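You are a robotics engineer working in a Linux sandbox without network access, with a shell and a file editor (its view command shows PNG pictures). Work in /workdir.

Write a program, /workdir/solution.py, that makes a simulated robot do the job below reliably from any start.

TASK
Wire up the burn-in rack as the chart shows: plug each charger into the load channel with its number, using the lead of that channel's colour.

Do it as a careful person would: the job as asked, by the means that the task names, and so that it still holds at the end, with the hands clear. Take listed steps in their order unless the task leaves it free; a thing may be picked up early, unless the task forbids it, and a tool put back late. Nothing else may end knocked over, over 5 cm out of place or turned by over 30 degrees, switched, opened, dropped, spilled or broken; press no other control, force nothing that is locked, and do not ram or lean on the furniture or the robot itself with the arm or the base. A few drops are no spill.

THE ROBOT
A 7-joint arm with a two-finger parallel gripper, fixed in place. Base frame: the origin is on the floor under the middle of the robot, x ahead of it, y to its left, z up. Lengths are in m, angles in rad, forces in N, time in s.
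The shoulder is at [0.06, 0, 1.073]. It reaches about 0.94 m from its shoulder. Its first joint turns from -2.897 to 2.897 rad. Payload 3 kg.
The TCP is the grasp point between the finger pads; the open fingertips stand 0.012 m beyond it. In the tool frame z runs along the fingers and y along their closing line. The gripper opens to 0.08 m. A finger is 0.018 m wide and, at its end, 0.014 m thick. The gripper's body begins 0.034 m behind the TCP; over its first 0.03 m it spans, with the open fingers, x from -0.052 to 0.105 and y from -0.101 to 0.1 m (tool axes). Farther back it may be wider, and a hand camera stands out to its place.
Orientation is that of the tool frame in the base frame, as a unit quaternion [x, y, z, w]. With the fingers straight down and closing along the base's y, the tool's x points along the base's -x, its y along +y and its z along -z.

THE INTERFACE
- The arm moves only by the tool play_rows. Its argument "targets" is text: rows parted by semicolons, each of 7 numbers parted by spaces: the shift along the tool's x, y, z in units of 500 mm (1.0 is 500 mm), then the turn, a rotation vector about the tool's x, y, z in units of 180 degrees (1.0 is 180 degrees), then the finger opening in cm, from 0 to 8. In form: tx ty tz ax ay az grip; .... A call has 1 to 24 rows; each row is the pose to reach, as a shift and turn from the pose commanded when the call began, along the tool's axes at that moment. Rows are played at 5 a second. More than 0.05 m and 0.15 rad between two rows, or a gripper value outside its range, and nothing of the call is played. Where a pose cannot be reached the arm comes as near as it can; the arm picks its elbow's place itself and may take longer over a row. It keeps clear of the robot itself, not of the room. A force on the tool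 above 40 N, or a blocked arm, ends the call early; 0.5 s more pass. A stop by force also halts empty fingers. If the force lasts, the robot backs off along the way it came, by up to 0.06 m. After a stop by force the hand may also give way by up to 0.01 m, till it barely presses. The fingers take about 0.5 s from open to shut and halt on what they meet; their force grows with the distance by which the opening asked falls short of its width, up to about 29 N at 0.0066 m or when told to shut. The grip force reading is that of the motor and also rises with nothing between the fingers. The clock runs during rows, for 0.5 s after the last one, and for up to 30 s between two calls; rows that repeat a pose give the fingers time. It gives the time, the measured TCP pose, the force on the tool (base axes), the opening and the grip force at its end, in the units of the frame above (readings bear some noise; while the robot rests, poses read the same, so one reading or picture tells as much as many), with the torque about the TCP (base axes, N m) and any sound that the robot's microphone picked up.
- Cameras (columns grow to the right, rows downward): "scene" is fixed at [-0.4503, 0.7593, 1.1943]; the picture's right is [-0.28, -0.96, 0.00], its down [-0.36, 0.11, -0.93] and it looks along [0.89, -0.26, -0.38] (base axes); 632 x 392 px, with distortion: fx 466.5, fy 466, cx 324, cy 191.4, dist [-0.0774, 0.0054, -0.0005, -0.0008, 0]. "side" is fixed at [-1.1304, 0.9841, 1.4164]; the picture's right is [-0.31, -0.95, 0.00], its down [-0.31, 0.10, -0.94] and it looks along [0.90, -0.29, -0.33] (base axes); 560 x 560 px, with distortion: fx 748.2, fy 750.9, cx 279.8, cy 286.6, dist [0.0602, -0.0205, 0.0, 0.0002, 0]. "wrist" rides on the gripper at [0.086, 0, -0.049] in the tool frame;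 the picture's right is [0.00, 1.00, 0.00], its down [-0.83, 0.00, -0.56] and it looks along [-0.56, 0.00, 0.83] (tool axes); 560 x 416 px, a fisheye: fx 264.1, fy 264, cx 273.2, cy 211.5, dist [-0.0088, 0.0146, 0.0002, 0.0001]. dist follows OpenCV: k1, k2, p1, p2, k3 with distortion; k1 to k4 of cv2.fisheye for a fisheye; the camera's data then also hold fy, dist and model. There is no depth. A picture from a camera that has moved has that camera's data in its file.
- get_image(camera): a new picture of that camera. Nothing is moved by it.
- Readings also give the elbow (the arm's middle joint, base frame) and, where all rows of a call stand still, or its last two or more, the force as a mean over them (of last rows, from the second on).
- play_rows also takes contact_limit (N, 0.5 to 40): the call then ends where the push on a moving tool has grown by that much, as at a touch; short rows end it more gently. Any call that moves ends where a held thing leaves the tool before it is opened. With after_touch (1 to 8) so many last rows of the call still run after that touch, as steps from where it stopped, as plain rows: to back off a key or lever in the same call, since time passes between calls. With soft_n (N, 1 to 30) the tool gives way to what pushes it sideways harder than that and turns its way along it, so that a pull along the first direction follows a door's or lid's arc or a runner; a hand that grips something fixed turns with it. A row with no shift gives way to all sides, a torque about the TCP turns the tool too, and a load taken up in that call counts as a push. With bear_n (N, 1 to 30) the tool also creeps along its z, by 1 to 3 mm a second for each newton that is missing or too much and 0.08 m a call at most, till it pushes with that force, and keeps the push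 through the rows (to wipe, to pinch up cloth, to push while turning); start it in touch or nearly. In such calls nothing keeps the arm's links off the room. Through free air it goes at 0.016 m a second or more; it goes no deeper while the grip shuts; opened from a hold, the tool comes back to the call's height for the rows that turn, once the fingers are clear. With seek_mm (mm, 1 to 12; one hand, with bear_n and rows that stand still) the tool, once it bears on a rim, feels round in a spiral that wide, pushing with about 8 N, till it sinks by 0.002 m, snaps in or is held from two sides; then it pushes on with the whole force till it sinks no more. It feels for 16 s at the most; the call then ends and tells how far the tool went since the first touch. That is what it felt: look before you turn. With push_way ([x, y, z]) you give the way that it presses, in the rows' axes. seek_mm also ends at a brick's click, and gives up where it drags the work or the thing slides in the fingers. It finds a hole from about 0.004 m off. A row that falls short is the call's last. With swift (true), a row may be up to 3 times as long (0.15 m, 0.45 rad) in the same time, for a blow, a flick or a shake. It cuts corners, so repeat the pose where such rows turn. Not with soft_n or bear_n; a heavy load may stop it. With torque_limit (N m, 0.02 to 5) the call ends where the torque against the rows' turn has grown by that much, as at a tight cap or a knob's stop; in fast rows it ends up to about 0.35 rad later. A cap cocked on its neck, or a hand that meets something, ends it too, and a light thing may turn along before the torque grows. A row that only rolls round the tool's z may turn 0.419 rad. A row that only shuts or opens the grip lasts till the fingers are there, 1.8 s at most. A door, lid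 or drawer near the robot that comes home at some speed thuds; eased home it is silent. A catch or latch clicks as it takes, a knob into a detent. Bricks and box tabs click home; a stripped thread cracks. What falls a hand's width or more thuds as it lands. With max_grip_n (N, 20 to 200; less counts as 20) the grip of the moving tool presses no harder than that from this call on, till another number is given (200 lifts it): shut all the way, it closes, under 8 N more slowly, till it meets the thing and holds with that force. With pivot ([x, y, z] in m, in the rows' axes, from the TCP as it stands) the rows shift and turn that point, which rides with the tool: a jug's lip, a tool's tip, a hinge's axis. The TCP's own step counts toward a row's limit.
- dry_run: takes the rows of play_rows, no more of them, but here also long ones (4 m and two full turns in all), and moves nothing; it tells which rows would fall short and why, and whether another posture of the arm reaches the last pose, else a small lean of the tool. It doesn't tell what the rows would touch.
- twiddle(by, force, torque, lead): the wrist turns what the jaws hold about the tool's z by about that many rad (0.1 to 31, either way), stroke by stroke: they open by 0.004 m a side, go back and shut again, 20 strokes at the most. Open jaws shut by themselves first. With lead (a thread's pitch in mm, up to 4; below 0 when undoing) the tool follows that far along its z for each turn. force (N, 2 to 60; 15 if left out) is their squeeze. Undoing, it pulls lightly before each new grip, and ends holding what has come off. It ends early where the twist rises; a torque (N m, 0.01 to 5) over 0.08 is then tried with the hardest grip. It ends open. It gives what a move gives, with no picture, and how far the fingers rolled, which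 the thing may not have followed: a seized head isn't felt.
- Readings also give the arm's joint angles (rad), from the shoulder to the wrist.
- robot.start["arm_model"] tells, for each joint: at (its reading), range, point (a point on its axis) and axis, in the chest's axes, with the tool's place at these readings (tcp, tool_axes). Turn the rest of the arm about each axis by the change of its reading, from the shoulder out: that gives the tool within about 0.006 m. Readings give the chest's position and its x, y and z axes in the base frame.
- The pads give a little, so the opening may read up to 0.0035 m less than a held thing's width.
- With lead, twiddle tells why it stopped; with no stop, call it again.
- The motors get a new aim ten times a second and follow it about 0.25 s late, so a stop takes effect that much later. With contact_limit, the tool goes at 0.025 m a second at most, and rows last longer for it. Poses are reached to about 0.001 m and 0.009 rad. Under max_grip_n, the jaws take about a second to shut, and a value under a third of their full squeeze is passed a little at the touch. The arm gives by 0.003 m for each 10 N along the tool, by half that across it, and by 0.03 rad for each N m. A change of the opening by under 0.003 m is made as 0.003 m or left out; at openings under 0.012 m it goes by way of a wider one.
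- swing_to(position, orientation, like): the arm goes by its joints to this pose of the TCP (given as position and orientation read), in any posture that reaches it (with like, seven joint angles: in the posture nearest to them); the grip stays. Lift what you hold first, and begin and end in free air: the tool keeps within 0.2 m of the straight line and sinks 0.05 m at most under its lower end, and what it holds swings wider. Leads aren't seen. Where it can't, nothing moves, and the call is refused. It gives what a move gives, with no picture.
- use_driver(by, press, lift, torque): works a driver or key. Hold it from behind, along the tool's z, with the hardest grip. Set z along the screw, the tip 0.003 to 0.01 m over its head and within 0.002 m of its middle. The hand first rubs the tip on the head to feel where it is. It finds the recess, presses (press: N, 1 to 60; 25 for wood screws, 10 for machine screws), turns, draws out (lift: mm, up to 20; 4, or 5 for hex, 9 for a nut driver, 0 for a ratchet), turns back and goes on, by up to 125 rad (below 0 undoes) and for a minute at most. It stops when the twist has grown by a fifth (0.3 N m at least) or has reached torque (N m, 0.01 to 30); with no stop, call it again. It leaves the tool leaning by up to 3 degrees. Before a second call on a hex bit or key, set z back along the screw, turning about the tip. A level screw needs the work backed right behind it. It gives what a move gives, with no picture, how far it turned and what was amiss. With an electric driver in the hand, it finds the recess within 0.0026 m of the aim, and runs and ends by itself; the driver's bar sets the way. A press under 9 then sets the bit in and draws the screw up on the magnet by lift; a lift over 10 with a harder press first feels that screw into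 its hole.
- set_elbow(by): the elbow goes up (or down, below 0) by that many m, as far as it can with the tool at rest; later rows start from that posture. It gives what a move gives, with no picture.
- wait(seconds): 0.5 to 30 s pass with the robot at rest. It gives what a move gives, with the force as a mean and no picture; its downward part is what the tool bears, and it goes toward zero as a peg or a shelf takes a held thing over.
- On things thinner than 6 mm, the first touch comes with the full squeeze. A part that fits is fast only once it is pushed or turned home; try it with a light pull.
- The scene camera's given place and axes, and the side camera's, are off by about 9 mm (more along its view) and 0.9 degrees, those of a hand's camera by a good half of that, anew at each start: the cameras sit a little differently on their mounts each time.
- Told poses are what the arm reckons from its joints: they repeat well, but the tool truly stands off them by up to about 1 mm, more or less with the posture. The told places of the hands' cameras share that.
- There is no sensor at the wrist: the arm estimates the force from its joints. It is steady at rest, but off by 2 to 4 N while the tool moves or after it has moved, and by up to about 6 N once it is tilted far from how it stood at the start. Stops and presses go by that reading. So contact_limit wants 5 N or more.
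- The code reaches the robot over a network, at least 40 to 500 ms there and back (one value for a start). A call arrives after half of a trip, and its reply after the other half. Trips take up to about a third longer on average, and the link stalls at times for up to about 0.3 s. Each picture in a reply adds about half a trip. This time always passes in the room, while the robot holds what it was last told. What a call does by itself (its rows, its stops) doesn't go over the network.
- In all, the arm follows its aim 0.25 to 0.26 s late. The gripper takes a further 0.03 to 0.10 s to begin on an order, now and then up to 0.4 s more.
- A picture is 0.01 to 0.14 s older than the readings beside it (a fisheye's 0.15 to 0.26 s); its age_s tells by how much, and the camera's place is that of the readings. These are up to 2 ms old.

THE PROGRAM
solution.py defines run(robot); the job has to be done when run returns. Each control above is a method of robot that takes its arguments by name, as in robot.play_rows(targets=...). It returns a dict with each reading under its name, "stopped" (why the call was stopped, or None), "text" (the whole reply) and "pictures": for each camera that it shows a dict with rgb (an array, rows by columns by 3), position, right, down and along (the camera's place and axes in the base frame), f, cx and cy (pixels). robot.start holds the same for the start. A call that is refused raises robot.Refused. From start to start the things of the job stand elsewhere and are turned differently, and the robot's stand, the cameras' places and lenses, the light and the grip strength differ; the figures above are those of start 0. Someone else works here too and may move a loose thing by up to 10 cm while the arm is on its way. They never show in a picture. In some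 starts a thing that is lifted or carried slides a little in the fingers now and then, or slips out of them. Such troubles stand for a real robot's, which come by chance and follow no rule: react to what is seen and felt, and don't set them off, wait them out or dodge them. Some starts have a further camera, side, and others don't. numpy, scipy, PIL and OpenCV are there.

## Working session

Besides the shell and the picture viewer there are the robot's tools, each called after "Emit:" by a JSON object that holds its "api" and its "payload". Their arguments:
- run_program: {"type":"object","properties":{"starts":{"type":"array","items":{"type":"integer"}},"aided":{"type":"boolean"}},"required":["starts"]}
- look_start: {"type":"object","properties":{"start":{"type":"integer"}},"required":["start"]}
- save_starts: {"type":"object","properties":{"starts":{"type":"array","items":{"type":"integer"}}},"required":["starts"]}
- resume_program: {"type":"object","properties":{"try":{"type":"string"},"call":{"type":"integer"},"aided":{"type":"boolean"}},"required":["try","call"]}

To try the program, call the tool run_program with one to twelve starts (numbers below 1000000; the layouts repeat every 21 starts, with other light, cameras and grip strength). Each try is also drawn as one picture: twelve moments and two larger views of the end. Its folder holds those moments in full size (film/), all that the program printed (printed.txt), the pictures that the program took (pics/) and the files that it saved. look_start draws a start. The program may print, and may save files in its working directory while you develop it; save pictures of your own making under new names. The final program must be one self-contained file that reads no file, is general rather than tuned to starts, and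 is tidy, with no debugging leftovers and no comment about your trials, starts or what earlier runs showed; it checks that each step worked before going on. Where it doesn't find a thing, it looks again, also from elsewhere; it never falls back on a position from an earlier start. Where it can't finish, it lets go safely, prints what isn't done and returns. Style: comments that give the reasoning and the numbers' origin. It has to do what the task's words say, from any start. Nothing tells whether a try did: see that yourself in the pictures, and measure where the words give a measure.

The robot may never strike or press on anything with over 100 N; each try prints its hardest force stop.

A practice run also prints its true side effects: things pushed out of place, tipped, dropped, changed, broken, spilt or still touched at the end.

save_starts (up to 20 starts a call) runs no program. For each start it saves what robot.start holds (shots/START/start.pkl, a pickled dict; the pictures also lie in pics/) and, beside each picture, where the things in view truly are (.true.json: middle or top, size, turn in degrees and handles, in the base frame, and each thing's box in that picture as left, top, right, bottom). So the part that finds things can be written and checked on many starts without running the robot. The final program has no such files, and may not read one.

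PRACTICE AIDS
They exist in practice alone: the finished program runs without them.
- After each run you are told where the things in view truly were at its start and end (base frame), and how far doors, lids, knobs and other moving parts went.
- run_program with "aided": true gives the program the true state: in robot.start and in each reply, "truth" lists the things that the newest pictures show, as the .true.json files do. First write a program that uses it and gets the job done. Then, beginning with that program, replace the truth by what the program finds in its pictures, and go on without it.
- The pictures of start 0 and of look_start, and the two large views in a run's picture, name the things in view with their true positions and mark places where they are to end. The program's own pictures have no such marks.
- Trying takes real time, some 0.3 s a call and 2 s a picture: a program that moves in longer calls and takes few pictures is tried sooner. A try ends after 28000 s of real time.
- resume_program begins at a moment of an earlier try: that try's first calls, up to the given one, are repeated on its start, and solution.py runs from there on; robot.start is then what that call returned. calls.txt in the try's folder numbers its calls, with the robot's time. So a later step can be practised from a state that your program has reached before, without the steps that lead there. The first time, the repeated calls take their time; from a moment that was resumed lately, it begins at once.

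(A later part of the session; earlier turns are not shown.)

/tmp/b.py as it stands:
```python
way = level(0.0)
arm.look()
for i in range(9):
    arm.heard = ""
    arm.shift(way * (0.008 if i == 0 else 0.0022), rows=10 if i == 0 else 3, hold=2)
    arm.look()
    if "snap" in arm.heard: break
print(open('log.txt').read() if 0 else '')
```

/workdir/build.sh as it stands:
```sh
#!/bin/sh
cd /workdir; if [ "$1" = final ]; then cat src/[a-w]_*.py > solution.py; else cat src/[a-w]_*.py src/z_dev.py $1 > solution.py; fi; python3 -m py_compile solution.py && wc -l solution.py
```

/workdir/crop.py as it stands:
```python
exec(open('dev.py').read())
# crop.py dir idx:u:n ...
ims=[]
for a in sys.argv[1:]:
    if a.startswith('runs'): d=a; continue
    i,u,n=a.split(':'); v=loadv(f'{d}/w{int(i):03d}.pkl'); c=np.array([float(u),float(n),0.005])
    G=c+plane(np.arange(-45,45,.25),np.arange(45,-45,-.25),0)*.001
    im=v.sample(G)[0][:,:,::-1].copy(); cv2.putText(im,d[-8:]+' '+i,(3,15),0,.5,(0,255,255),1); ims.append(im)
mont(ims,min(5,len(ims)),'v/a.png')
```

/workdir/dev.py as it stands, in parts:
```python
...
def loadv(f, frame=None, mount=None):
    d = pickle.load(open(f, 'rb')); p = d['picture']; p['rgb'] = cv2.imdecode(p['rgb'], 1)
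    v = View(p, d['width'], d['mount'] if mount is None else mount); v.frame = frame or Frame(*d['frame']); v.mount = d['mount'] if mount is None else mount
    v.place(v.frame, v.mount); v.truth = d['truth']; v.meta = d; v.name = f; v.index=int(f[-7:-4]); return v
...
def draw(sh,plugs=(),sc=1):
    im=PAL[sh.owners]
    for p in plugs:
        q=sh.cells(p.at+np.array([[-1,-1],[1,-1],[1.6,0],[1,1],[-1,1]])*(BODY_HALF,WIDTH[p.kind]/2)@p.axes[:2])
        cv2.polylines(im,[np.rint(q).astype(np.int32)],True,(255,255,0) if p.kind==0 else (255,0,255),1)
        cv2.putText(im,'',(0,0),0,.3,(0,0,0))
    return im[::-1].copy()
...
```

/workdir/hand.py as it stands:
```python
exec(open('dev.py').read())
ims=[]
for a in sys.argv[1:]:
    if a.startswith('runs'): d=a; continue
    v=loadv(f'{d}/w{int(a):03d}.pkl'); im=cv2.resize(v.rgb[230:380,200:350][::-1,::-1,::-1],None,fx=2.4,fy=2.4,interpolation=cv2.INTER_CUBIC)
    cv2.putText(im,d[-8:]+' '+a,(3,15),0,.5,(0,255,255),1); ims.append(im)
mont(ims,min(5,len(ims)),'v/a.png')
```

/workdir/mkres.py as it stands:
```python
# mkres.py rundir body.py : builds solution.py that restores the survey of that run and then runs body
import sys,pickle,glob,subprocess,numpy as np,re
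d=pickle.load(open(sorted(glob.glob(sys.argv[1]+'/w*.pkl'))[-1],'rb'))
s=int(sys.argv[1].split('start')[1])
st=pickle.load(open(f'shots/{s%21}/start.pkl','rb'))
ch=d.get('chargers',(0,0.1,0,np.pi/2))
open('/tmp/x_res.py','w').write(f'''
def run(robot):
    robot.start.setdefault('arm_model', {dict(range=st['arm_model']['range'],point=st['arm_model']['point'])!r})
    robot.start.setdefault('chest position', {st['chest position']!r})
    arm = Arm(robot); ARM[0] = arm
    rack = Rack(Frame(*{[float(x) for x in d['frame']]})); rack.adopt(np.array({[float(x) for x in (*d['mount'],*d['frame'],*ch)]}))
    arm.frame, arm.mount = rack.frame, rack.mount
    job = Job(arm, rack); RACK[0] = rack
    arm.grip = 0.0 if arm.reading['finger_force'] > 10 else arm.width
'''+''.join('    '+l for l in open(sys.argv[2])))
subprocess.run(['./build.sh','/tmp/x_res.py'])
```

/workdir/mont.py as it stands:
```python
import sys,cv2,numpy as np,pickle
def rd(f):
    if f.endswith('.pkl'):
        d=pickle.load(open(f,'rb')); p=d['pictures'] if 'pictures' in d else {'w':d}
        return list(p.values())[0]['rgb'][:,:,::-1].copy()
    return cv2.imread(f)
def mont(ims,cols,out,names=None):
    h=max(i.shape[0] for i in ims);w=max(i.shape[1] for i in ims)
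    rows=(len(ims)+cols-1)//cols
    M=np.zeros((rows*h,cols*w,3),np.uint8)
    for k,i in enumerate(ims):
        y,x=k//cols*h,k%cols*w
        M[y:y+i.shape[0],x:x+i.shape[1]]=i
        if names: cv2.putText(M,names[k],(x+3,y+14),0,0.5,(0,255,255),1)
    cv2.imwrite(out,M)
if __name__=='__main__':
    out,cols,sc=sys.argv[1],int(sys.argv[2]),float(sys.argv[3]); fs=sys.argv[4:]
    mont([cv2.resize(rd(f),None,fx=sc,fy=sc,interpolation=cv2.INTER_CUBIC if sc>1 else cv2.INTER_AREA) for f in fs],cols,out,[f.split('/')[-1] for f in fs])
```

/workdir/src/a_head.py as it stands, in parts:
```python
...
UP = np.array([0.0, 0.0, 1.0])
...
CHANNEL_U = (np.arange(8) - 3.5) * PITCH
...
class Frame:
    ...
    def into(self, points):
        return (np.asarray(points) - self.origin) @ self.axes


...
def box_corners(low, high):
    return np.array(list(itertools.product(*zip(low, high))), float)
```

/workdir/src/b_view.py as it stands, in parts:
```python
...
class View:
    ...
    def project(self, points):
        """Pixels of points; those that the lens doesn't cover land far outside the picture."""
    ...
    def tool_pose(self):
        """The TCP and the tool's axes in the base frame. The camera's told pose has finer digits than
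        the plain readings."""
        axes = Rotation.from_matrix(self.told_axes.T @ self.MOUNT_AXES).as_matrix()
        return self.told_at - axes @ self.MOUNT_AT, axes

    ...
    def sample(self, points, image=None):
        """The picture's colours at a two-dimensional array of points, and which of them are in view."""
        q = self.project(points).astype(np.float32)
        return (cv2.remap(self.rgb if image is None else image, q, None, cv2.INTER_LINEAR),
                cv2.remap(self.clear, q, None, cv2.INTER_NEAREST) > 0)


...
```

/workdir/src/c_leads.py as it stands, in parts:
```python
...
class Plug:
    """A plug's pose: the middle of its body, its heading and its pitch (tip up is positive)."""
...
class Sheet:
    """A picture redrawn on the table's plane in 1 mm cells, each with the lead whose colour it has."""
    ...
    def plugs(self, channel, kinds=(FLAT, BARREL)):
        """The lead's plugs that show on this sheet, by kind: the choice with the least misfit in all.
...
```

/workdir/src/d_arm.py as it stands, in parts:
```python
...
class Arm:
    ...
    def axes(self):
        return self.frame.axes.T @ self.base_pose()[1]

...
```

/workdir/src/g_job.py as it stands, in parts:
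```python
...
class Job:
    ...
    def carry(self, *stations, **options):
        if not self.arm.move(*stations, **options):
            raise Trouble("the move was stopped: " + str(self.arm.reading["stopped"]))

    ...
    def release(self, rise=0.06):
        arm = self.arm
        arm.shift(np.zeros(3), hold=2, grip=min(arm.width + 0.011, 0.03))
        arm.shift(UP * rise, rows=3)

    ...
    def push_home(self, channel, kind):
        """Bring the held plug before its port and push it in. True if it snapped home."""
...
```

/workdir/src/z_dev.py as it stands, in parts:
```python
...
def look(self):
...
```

View /workdir/v/a.png

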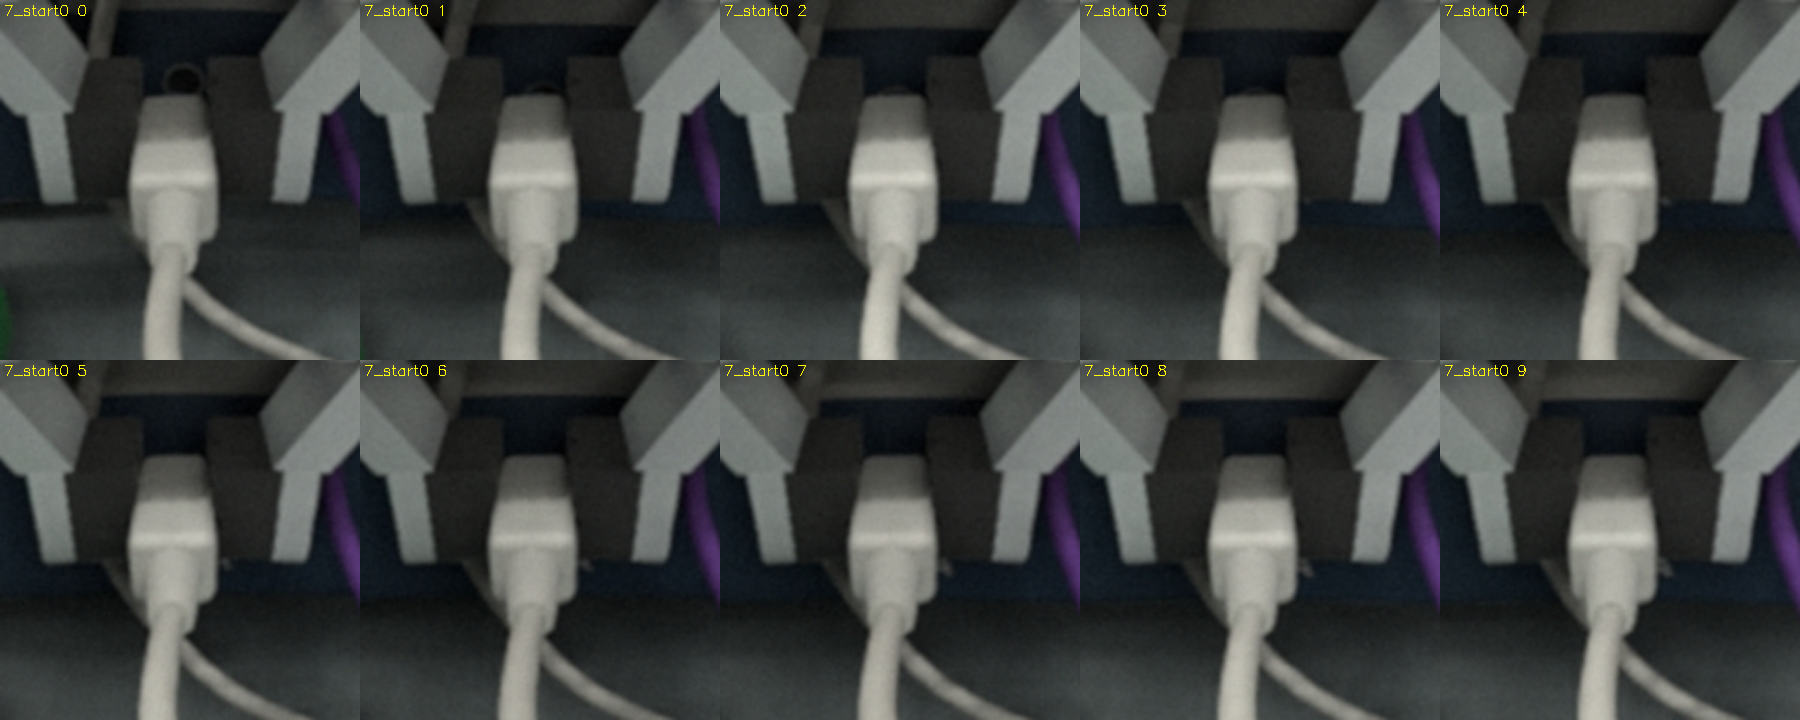

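```bash
cd /workdir && cat > t16.py <<'E'
exec(open('dev.py').read())
v=loadv('runs/017_start0/w000.pkl')
tcp,ax=v.tool_pose(); tcp=v.frame.into(tcp); ax=v.frame.axes.T@ax
ims=[]
for dx,dz,p in ((0,0.0077,0),(0.003,0.006,0),(0.005,0.005,0),(0.005,0.005,-0.1)):
    P=Plug(5,1,tcp+ax@(dx,0,dz),0.0,p)
    im=cv2.resize(v.rgb[250:360,225:325,::-1],None,fx=4.5,fy=4.5,interpolation=cv2.INTER_CUBIC)
    C=box_corners((-.014,-.0055,-.0055),(.014,.0055,.0055)); q=(v.project(P.at+C@P.axes)-(225,250)+.5)*4.5-.5
    for i in range(8):
        for j in range(i):
            if bin(i^j).count('1')==1: cv2.line(im,tuple(q[i].astype(int)),tuple(q[j].astype(int)),(0,0,255),1)
    ims.append(im[::-1,::-1].copy())
mont(ims,4,'v/a.png')
E
python3 t16.py
```

```text
(no output)
```

View /workdir/v/a.png

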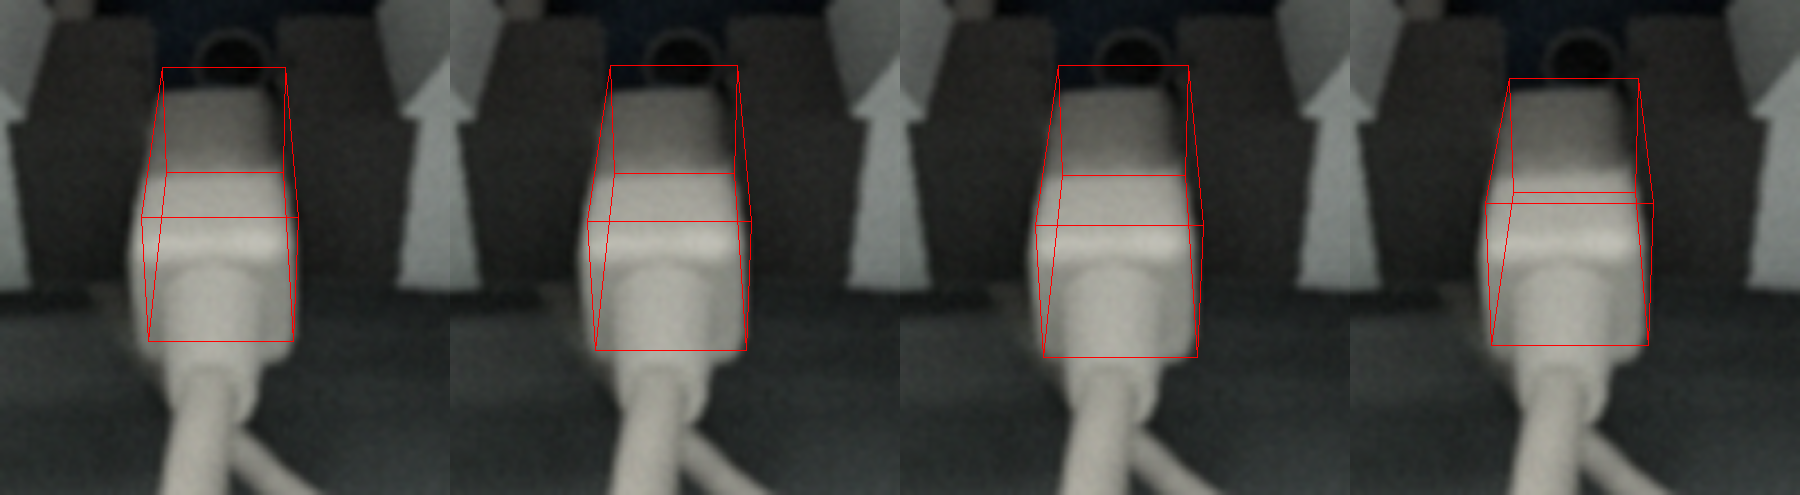

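```bash
cd /workdir && grep -B3 -m1 "shut to 0.01" runs/016_start2/log.txt | cut -c1-150; grep -B8 -m1 "shut to 0.01" runs/016_start2/log.txt | grep best_grip; sed -i 's/^print.*//' /tmp/b.py; python3 mkres.py runs/016_start14 /tmp/b.py
```

```text
       #232 t484 3 at [-64.7, -201.6, 27.2] miss 0.6 h3.41 t-0.00 q7 -2.15 F [0.7, -0.4, 1.6] w 0.0229 
       #233 t487 9 at [-64.2, -201.8, 12.9] miss 0.5 h3.41 t0.00 q7 -2.14 F [0.3, -1.0, 1.7] w 0.0229 {'contact_limit': 12}
       #234 t489 3 at [-64.2, -201.8, 13.0] miss 0.1 h3.41 t0.00 q7 -2.14 F [0.2, -1.0, 1.8] w 0.0141 
     ! TROUBLE shut_on the fingers shut to 0.0141 m
     > best_grip - P(green barrel [-0.0643, -0.2013, 0.0065] h-2.87 p0.00 m0.11) True 
     < best_grip G([-0.0643, -0.2013, 0.013] h3.41 t0.00 o0.0230 f0.0010 c0.00)
1199 solution.py
```

Emit:
{"api": "resume_program", "payload": {"try": "016_start14", "call": 99}}

```text
start 14: the program ran to its end; ended at 208 s after 15 calls; force stops 0; side effects: bi purple lead b is still touched; bi purple lead is still touched; picture: runs/018_start14/film.png
truly, at the start (base frame, m): red lead middle [0.097, 0.378, 0.742]; red flat plug middle [0.133, 0.464, 0.745], turned -36.0 degrees; red barrel plug middle [0.167, 0.441, 0.745], turned -35.0 degrees; yellow lead middle [-0.109, 0.693, 0.742]; yellow flat plug middle [-0.041, 0.757, 0.745], turned -60.0 degrees; yellow barrel plug middle [-0.02, 0.722, 0.745], turned -60.0 degrees; green lead middle [0.209, 0.413, 0.742]; green flat plug middle [0.245, 0.499, 0.745], turned -35.0 degrees; green barrel plug middle [0.278, 0.476, 0.745], turned -35.0 degrees; blue lead middle [-0.025, 0.567, 0.742]; blue flat plug middle [0.021, 0.648, 0.745], turned -42.0 degrees; blue barrel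 plug middle [0.051, 0.621, 0.745], turned -42.0 degrees; orange lead middle [0.321, 0.204, 0.742]; orange flat plug middle [0.336, 0.296, 0.745], turned -22.0 degrees; orange barrel plug middle [0.374, 0.281, 0.745], turned -22.0 degrees; white lead middle [0.122, 0.459, 0.742]
truly, at the end (base frame, m): red lead middle [0.097, 0.378, 0.742]; red flat plug middle [0.133, 0.464, 0.745], turned -36.0 degrees; red barrel plug middle [0.167, 0.441, 0.745], turned -35.0 degrees; yellow lead middle [-0.109, 0.693, 0.742]; yellow flat plug middle [-0.041, 0.757, 0.745], turned -60.0 degrees; yellow barrel plug middle [-0.02, 0.722, 0.745], turned -60.0 degrees; green lead middle [0.209, 0.413, 0.742]; green flat plug middle [0.245, 0.499, 0.745], turned -35.0 degrees; green barrel plug middle [0.278, 0.476, 0.745], turned -35.0 degrees; blue lead middle [-0.025, 0.567, 0.742]; blue flat plug middle [0.021, 0.648, 0.745], turned -42.0 degrees; blue barrel plug middle [0.051, 0.621, 0.745], turned -42.0 degrees; orange lead middle [0.321, 0.204, 0.742]; orange flat plug middle [0.336, 0.296, 0.745], turned -22.0 degrees; orange barrel plug middle [0.374, 0.281, 0.745], turned -22.0 degrees; white lead middle [0.122, 0.459, 0.742]
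```

```bash
cd /workdir && cat runs/018_start14/log.txt | grep -v look | cut -c1-200; python3 hand.py runs/018_start14 0 1 2 3 4 5 6 7
cat > /tmp/b.py <<'E'
job.seated[2,0]=True
job.offset = (np.array([-0.0643, -0.2013, 0.0075]) - arm.at) @ arm.axes * (1, 0, 1); job.level_tilt=0.0
u, tilt, heading = CHANNEL_U[2], 0.0, arm.heading
arm.look()
job.carry((arm.at + UP * 0.02, heading, arm.tilt), ((u, -0.12, 0.11), heading, tilt), step=0.025)
job.carry(((u, -0.06, 0.11), 0.0, tilt))
arm.look()
job.push_home(2,1)
arm.look()
job.release()
arm.look()
E
python3 mkres.py runs/016_start2 /tmp/b.py
```

```text
 #2 t197 12 at [155.4, -21.1, 40.2] miss 2.1 h-0.00 t-0.01 q7 -0.18 F [2.4, -8.6, 5.3] w 0.0101 
 #4 t199 5 at [155.4, -20.4, 40.2] miss 1.5 h-0.00 t-0.01 q7 -0.18 F [1.2, -11.7, 5.3] w 0.0101 
 #6 t201 5 at [155.4, -18.3, 40.3] miss 0.5 h-0.00 t-0.01 q7 -0.18 F [2.3, -12.7, 5.6] w 0.0101 
 #8 t203 5 at [155.4, -17.6, 40.3] miss 1.7 h-0.00 t-0.01 q7 -0.18 F [2.8, -17.8, 7.4] w 0.0101 
 #10 t205 5 at [155.5, -17.3, 40.1] miss 1.9 h-0.00 t-0.01 q7 -0.18 F [2.6, -23.3, 9.1] w 0.0101 
 #12 t206 5 at [155.5, -16.8, 39.8] miss 1.9 h-0.00 t-0.02 q7 -0.18 F [4.8, -28.4, 10.4] w 0.0101 
 #14 t208 5 at [155.5, -16.3, 39.0] miss 1.9 h0.00 t-0.02 q7 -0.18 F [3.6, -31.2, 9.7] w 0.0101  heard: snap
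1202 solution.py
```

View /workdir/v/a.png

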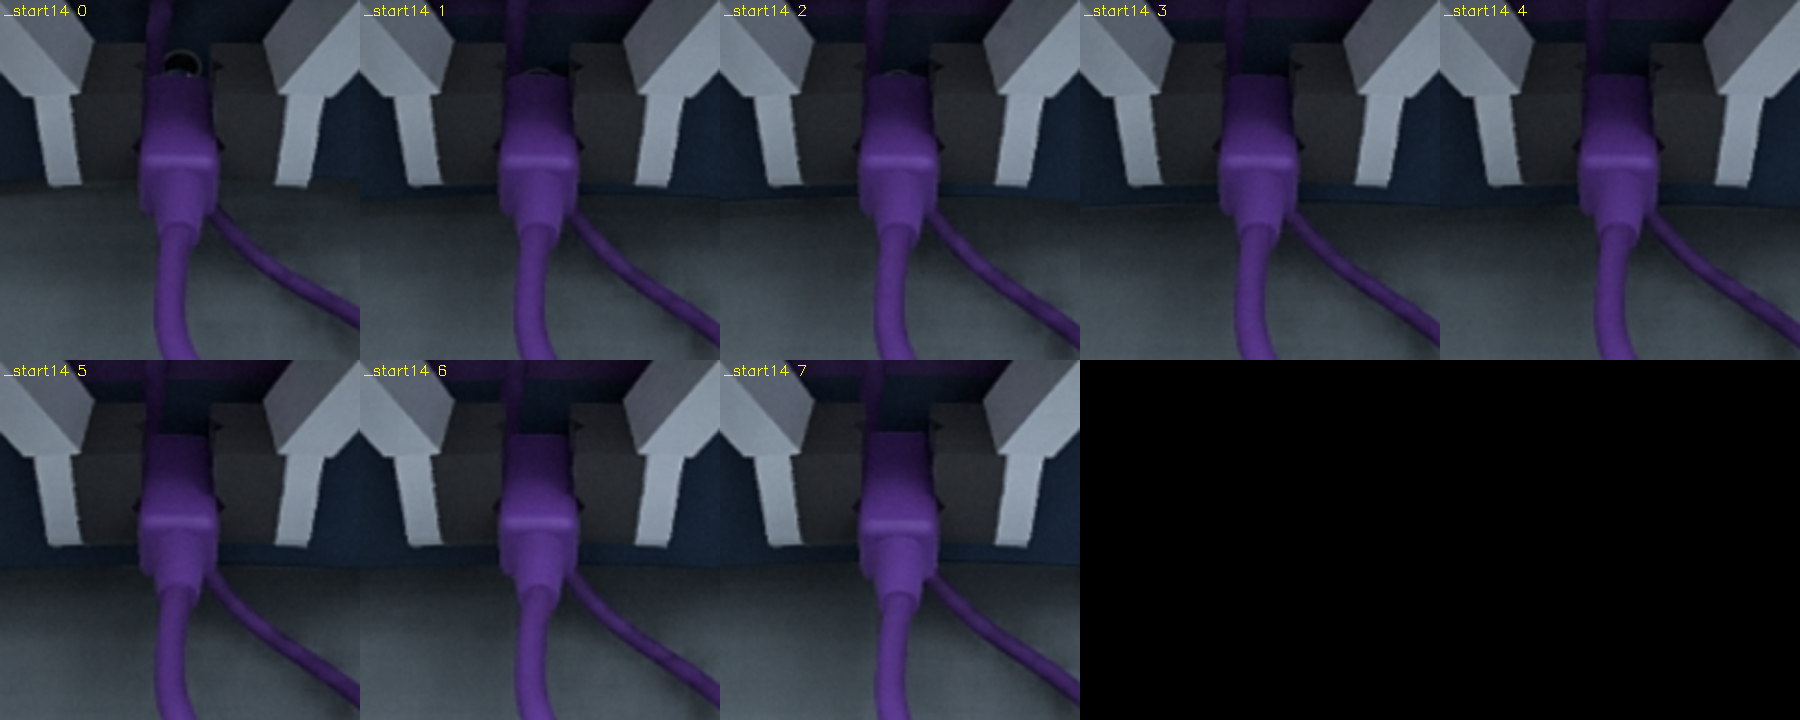

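Emit:
{"api": "resume_program", "payload": {"try": "016_start2", "call": 234}}

```text
start 2: the program ran to its end; ended at 513 s after 13 calls; force stops 0; side effects: none; picture: runs/019_start2/film.png
truly, at the start (base frame, m): red lead middle [0.051, 0.589, 0.742]; red flat plug middle [0.106, 0.664, 0.745], turned -49.0 degrees; red barrel plug middle [0.133, 0.634, 0.745], turned -49.0 degrees; yellow lead middle [-0.1, 0.681, 0.742]; yellow flat plug middle [-0.043, 0.756, 0.745], turned -50.0 degrees; yellow barrel plug middle [-0.017, 0.725, 0.745], turned -50.0 degrees; green lead middle [0.142, 0.431, 0.742]; green flat plug middle [0.2, 0.503, 0.745], turned -49.0 degrees; green barrel plug middle [0.226, 0.476, 0.745], turned -53.0 degrees; blue lead middle [-0.032, 0.637, 0.742]; blue flat plug middle [0.025, 0.71, 0.745], turned -50.0 degrees; blue barrel plug middle [0.051, 0.68, 0.745], turned -50.0 degrees; orange lead middle [0.261, 0.294, 0.742]; orange flat plug middle [0.325, 0.363, 0.745], turned -56.0 degrees; orange barrel plug middle [0.347, 0.33, 0.745], turned -56.0 degrees; white lead middle [0.08, 0.474, 0.742]
truly, at the end (base frame, m): red lead middle [0.075, 0.735, 0.788]; red flat plug middle [0.149, 0.796, 0.852], turned -45.0 degrees; red barrel plug middle [0.082, 0.728, 0.772], turned -45.0 degrees; yellow lead middle [0.123, 0.689, 0.788]; yellow flat plug middle [0.193, 0.752, 0.853], turned -45.0 degrees; yellow barrel plug middle [0.127, 0.686, 0.772], turned -45.0 degrees; green lead middle [0.176, 0.64, 0.784]; green flat plug middle [0.237, 0.709, 0.854], turned -45.0 degrees; green barrel plug middle [0.171, 0.642, 0.771], turned -42.0 degrees; blue lead middle [0.207, 0.609, 0.791]; blue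 flat plug middle [0.281, 0.664, 0.853], turned -44.0 degrees; blue barrel plug middle [0.215, 0.598, 0.772], turned -45.0 degrees; orange lead middle [0.263, 0.554, 0.783]; orange flat plug middle [0.325, 0.62, 0.853], turned -44.0 degrees; orange barrel plug middle [0.259, 0.555, 0.772], turned -36.0 degrees; white lead middle [0.08, 0.473, 0.742]
```

```bash
cd /workdir && cat runs/019_start2/log.txt | cut -c1-250; grep -A12 "> push_home 4 1" runs/016_start2/log.txt | cut -c1-200;  cat > full.py <<'E'
exec(open('dev.py').read())
ims=[]
for a in sys.argv[1:]:
    if a.startswith('runs'): d=a; continue
    v=loadv(f'{d}/w{int(a):03d}.pkl'); im=cv2.resize(v.rgb[::-1,::-1,::-1],None,fx=1.5,fy=1.5,interpolation=cv2.INTER_CUBIC)
    cv2.putText(im,d[-8:]+' '+a,(3,15),0,.5,(0,255,255),1); ims.append(im)
mont(ims,min(2,len(ims)),'v/a.png')
E
python3 full.py runs/019_start2 0 1 2 3
```

```text
 look w000 [-0.064, -0.2013, 0.0128] t 488.6
 #2 t491 6 at [-93.5, -120.0, 110.2] miss 0.5 h3.41 t0.00 q7 -2.37 F [0.3, -1.3, -1.1] w 0.0141 
 #3 t496 24 at [-93.2, -68.5, 110.5] miss 0.4 h0.49 t0.00 q7 0.20 F [0.1, -0.8, -0.3] w 0.0141 
 #4 t498 4 at [-92.6, -59.8, 109.1] miss 1.0 h-0.00 t-0.00 q7 0.65 F [1.1, 1.2, 0.6] w 0.0141 
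 look w001 [-0.0929, -0.06, 0.1094] t 498.0
 > push_home 2 1 
   #6 t501 7 at [-92.5, -27.4, 36.7] miss 0.6 h-0.00 t-0.00 q7 0.60 F [0.4, -2.3, -0.1] w 0.0141 
   #7 t502 3 at [-93.2, -28.0, 36.6] miss 0.5 h-0.00 t-0.00 q7 0.60 F [1.0, -1.7, -0.8] w 0.0141 
   #8 t507 24 at [-93.7, -15.1, 36.6] miss 6.1 h-0.00 t-0.01 q7 0.59 F [2.7, -19.2, 6.8] w 0.0137 {'contact_limit': 24} heard: snap
   #9 t509 2 at [-93.6, -15.1, 36.5] miss 4.6 h-0.00 t-0.00 q7 0.59 F [-0.8, -5.6, 2.5] w 0.0137 
 < push_home True
 look w002 [-0.0934, -0.0145, 0.0366] t 508.6
 #11 t511 3 at [-93.7, -15.3, 36.4] miss 0.9 h-0.00 t0.00 q7 0.59 F [-0.5, -2.0, 1.4] w 0.0248 
 #12 t512 3 at [-93.2, -13.2, 95.9] miss 2.2 h-0.00 t-0.00 q7 0.59 F [0.6, -0.6, -1.4] w 0.0248 
 look w003 [-0.0935, -0.0128, 0.096] t 512.2
   > push_home 4 1 
     #74 t145 7 at [30.4, -26.2, 37.5] miss 1.0 h-0.01 t-0.03 q7 0.89 F [-0.2, 0.2, -1.4] w 0.0104 
     #75 t146 3 at [31.3, -25.3, 37.5] miss 0.3 h0.00 t-0.03 q7 0.89 F [-0.3, -0.8, -1.4] w 0.0104 
     #76 t151 24 at [31.0, -14.0, 37.7] miss 7.7 h0.01 t-0.02 q7 0.88 F [-0.2, -3.2, 3.2] w 0.0104 {'contact_limit': 24} heard: snap stopped in row 21: the force on the tool changed by as much as was 
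     #77 t152 2 at [31.1, -13.9, 37.8] miss 0.1 h0.01 t-0.02 q7 0.87 F [0.1, -3.9, 4.1] w 0.0104 
   < push_home True
   #78 t154 3 at [31.0, -14.6, 37.4] miss 0.8 h0.01 t-0.02 q7 0.87 F [-0.7, -2.6, 1.2] w 0.0211 
   #79 t156 3 at [31.2, -12.8, 96.1] miss 2.2 h0.01 t-0.03 q7 0.81 F [1.7, 0.8, -0.7] w 0.0211 
 > scan 
   #80 t159 12 at [329.6, -120.4, 171.1] miss 1.2 h-0.00 t-0.01 q7 -0.19 F [-0.4, 0.3, 0.8] w 0.0303 
   look w023 [0.3294, -0.1199, 0.1708] t 158.9
   #82 t163 8 at [109.8, -120.7, 171.2] miss 1.4 h0.00 t0.00 q7 0.41 F [0.6, 0.1, 0.2] w 0.0303 
   look w024 [0.11, -0.1204, 0.1711] t 162.8
```

View /workdir/v/a.png

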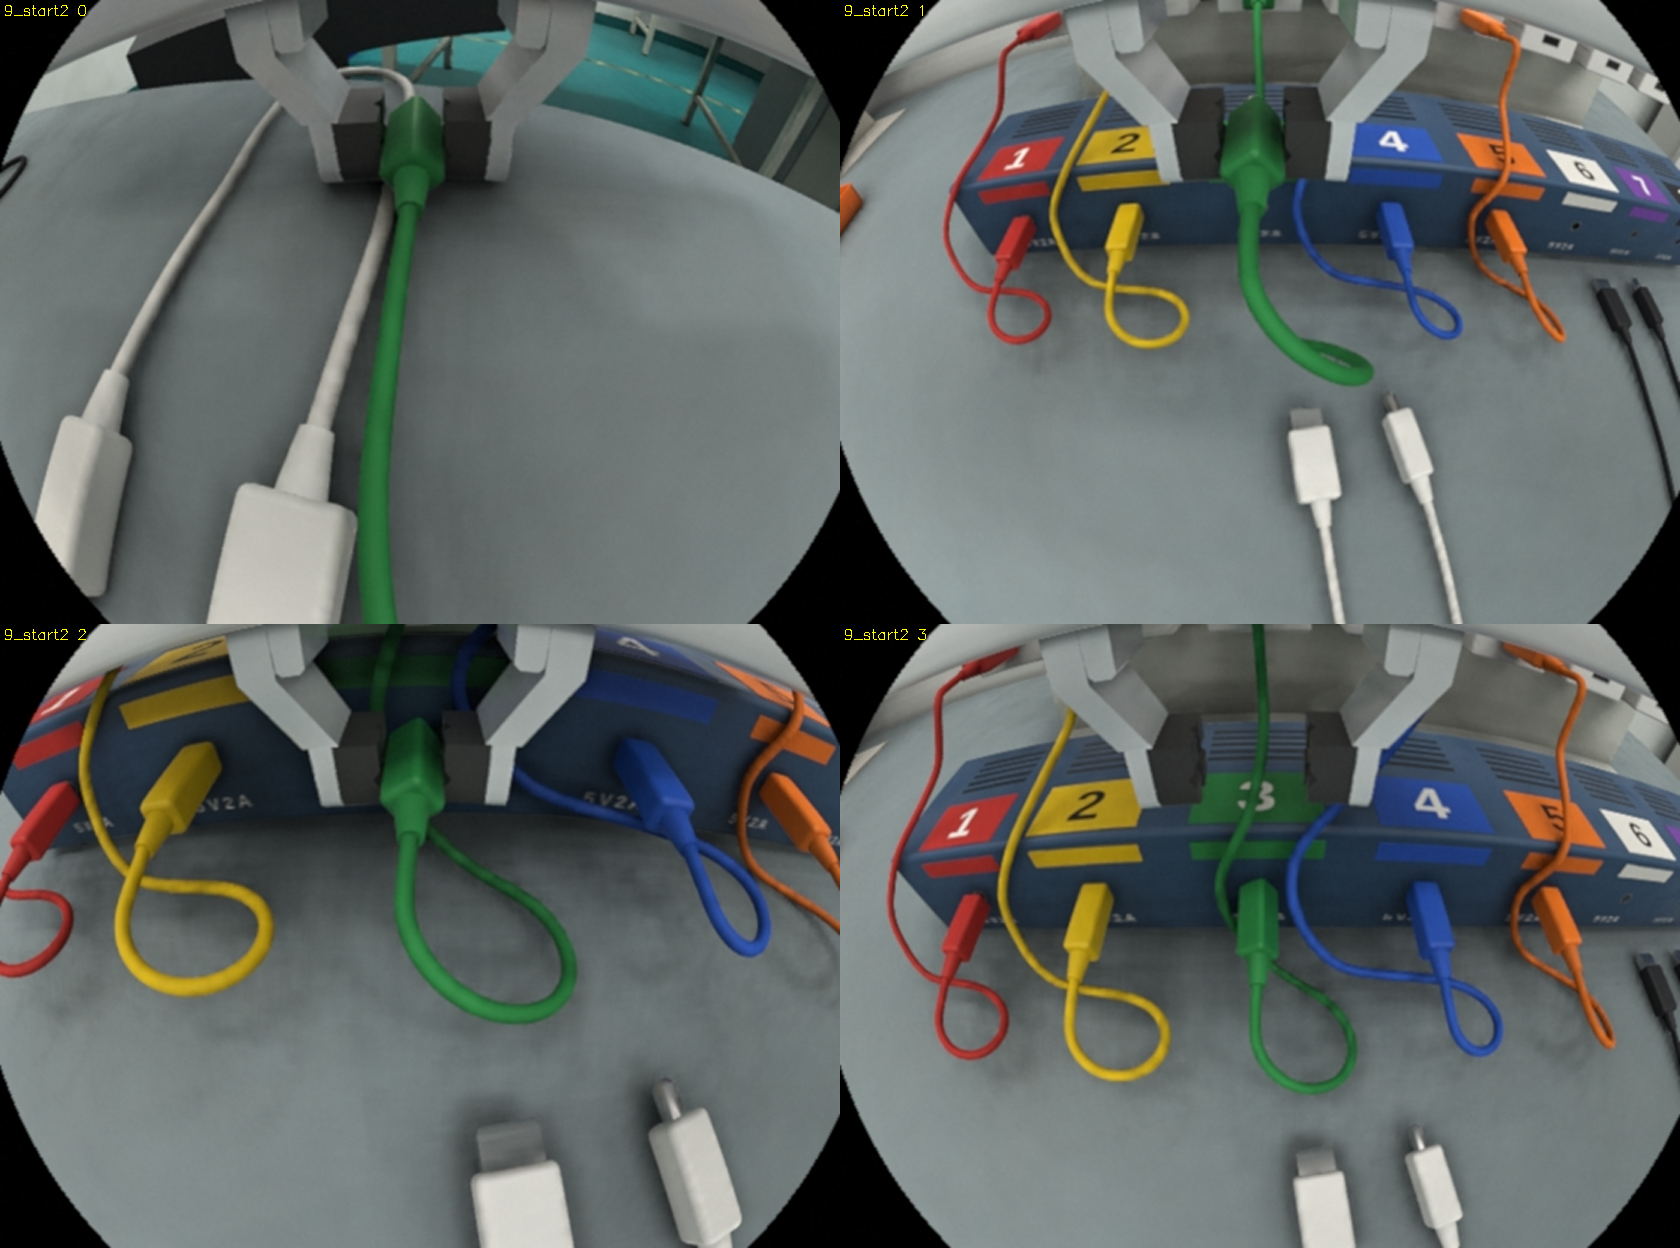

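```bash
cd /workdir && grep -h -E "< take|< best_grip G.*|> shut_on|> plug_|> move_aside|> drag" runs/016_start2/log.txt | grep -E "take|shut_on|plug_|aside|drag" | head -24 | cut -c1-150; grep -B3 -A3 "< take P(orange barrel" runs/016_start2/log.txt | cut -c1-180; grep -A8 "> plug_barrel 4" runs/016_start2/log.txt | grep look; python3 crop.py runs/016_start2 21:0.04:-0.19 22:0.04:-0.19
```

```text
 > move_aside P(green flat [0.0266, -0.0927, 0.0045] h-0.06 p0.00 m0.05) 
     > shut_on G([0.0261, -0.0939, 0.0138] h-0.07 t0.10 o0.0280 f0.0010 c0.05) 0.0151 
   < take P(green flat [0.0261, -0.0927, 0.0041] h-0.07 p0.03 m0.05)
 > plug_flat 4 [0.2136, -0.1036, 0.0045] 
     > shut_on G([0.2132, -0.105, 0.0138] h-0.19 t0.10 o0.0280 f0.0010 c0.09) 0.0151 
   < take P(orange flat [0.2134, -0.1038, 0.0044] h-0.19 p0.05 m0.06)
 > plug_barrel 4 [0.051, -0.19, 0.0] 
     > shut_on G([-0.0106, -0.1972, 0.0143] h3.12 t0.00 o0.0230 f0.0023 c0.36) 0.0101 
   < take P(orange barrel [-0.0105, -0.1942, 0.0078] h3.12 p0.03 m0.20)
 > plug_flat 3 [-0.2437, -0.0693, 0.0045] 
     > shut_on G([-0.2444, -0.0721, 0.0145] h-0.11 t0.20 o0.0280 f0.0010 c0.06) 0.0151 
   < take P(blue flat [-0.2441, -0.0697, 0.0043] h-0.11 p0.07 m0.05)
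 > plug_barrel 3 [-0.011, -0.19, 0.0] 
     > shut_on G([0.0025, -0.1886, 0.0158] h3.38 t0.00 o0.0230 f0.0038 c0.51) 0.0101 
   < take P(blue barrel [0.0025, -0.1886, 0.0048] h-2.91 p0.00 m0.08)
 > plug_flat 0 [-0.154, -0.0444, 0.0045] 
     > shut_on G([-0.1543, -0.047, 0.0145] h-0.08 t0.20 o0.0280 f0.0010 c0.08) 0.0151 
   < take P(red flat [-0.1541, -0.0446, 0.0043] h-0.08 p0.06 m0.05)
 > plug_barrel 0 [-0.197, -0.19, 0.0] 
     > shut_on G([-0.1961, -0.1999, 0.013] h3.31 t0.00 o0.0230 f0.0010 c0.08) 0.0101 
   < take P(red barrel [-0.1961, -0.1999, 0.0062] h-2.97 p-0.04 m0.08)
 > plug_flat 1 [-0.3248, -0.0863, 0.0045] 
     > shut_on G([-0.3248, -0.0868, 0.0138] h-0.10 t0.10 o0.0280 f0.0010 c0.08) 0.0151 
   < take P(yellow flat [-0.3247, -0.0856, 0.0043] h-0.10 p0.04 m0.06)
       #68 t130 3 at [-10.6, -197.5, 28.6] miss 0.4 h3.12 t0.00 q7 -1.56 F [0.3, -0.3, 0.2] w 0.0233 
       #69 t133 9 at [-10.7, -196.5, 14.4] miss 0.8 h3.12 t0.00 q7 -1.54 F [0.7, 0.3, 1.6] w 0.0233 {'contact_limit': 12}
       #70 t134 3 at [-10.7, -196.6, 14.4] miss 0.1 h3.12 t-0.00 q7 -1.54 F [-0.2, 1.1, 0.6] w 0.0104 
   < take P(orange barrel [-0.0105, -0.1942, 0.0078] h3.12 p0.03 m0.20)
     TRUE err [-2.3, 0.3, 1.5] pitch 0.0293 0.0 offset [0.0024, 0.0, 0.0065]
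   #71 t136 6 at [31.2, -120.1, 109.8] miss 0.4 h3.13 t-0.03 q7 -1.86 F [-0.2, -1.9, -0.1] w 0.0104 
   #72 t142 24 at [30.8, -64.6, 110.3] miss 0.3 h0.24 t-0.03 q7 0.64 F [0.6, -0.4, 1.1] w 0.0104 
     > look_for 4 1 [0.051, -0.19, 0.0] 
       look w021 [-0.0196, -0.1294, 0.1502] t 120.3
     < look_for ['S', 'P(orange barrel [-0.0106, -0.195, 0.0055] h3.13 p0.00 m0.25)']
     > look_down G([-0.0107, -0.198, 0.013] h3.13 t0.00 o0.0230 f0.0010 c0.30) P(orange barrel [-0.0106, -0.195, 0.0055] h3.13 p0.00 m0.25) 
```

View /workdir/v/a.png

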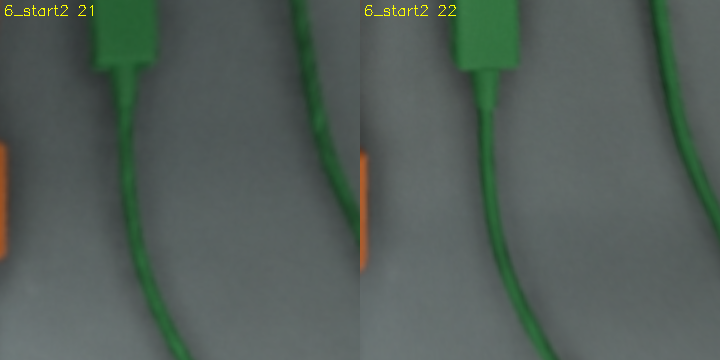

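```bash
cd /workdir && cat > t17.py <<'E'
exec(open('dev.py').read())
ims=[]
for i in (21,22):
    v=loadv(f'runs/016_start2/w{i:03d}.pkl'); c=np.array([0.0,-0.17,0])
    sh=Sheet(v,c,0.08); G=np.dstack([sh.grid,np.full(sh.grid.shape[:2],sh.H)])
    ims+= [cv2.resize(v.sample(G)[0][::-1,:,::-1],None,fx=2.5,fy=2.5),cv2.resize(draw(sh,sh.plugs(4,(1,)).values()),None,fx=2.5,fy=2.5,interpolation=0)]
mont(ims,4,'v/a.png')
E
python3 t17.py; for s in 0 2 5 14; do grep -h -E "< look_for.*barrel|> plug_barrel" runs/016_start$s/log.txt | cut -c1-150 | tr -d '\n' | sed 's/> plug_barrel/\n/g; s/  */ /g' | grep -- "-0.19, 0.0\]"; done
```

```text
 6 [0.175, -0.19, 0.0] < look_for ['S', 'P(purple barrel [0.1729, -0.1793, 0.0055] h-2.88 p0.00 m0.07)'] 
 5 [0.113, -0.19, 0.0] < look_for ['S', 'P(white barrel [0.0432, -0.2019, 0.0055] h2.98 p0.00 m0.09)'] 
 4 [0.051, -0.19, 0.0] < look_for ['S', 'P(orange barrel [-0.0106, -0.195, 0.0055] h3.13 p0.00 m0.25)'] 
 3 [-0.011, -0.19, 0.0] < look_for ['S', 'P(blue barrel [0.0027, -0.1889, 0.0055] h-2.91 p0.00 m0.08)'] 
 0 [-0.197, -0.19, 0.0] < look_for ['S', 'P(red barrel [-0.1963, -0.2002, 0.0055] h-2.95 p0.00 m0.07)'] 
 1 [-0.135, -0.19, 0.0] < look_for ['S', 'P(yellow barrel [-0.1842, -0.2005, 0.0055] h3.10 p0.00 m0.07)'] 
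 2 [-0.073, -0.19, 0.0] < look_for ['S', 'P(green barrel [-0.0644, -0.2014, 0.0055] h-2.87 p0.00 m0.07)'] 
 7 [0.237, -0.19, 0.0] < look_for ['S', 'P(black barrel [0.1967, -0.2039, 0.0055] h3.14 p0.00 m0.05)'] 
 6 [0.175, -0.19, 0.0] < look_for ['S', 'P(purple barrel [0.1179, -0.1952, 0.0055] h3.08 p0.00 m0.08)'] 
 4 [0.051, -0.19, 0.0] < look_for ['S', 'P(orange barrel [-0.0079, -0.1941, 0.0055] h3.08 p0.00 m0.12)'] 
 5 [0.113, -0.19, 0.0] < look_for ['S', 'P(white barrel [0.058, -0.203, 0.0055] h3.12 p0.00 m0.08)'] 
 3 [-0.011, -0.19, 0.0] < look_for ['S', 'P(blue barrel [0.0086, -0.1904, 0.0055] h-2.82 p0.00 m0.06)'] 
 0 [-0.197, -0.19, 0.0] < look_for ['S', 'P(red barrel [-0.195, -0.2003, 0.0055] h-2.96 p0.00 m0.07)'] 
 2 [-0.073, -0.19, 0.0] < look_for ['S', 'P(green barrel [-0.0598, -0.2021, 0.0055] h-2.90 p0.00 m0.08)'] 
 1 [-0.135, -0.19, 0.0] < look_for ['S', 'P(yellow barrel [-0.1123, -0.194, 0.0055] h-2.84 p0.00 m0.07)']
 7 [0.237, -0.19, 0.0] < look_for ['S', 'P(black barrel [0.1949, -0.1712, 0.0055] h-3.07 p0.00 m0.08)'] 
 6 [0.175, -0.19, 0.0] < look_for ['S', 'P(purple barrel [0.1662, -0.1742, 0.0055] h-2.91 p0.00 m0.07)'] 
```

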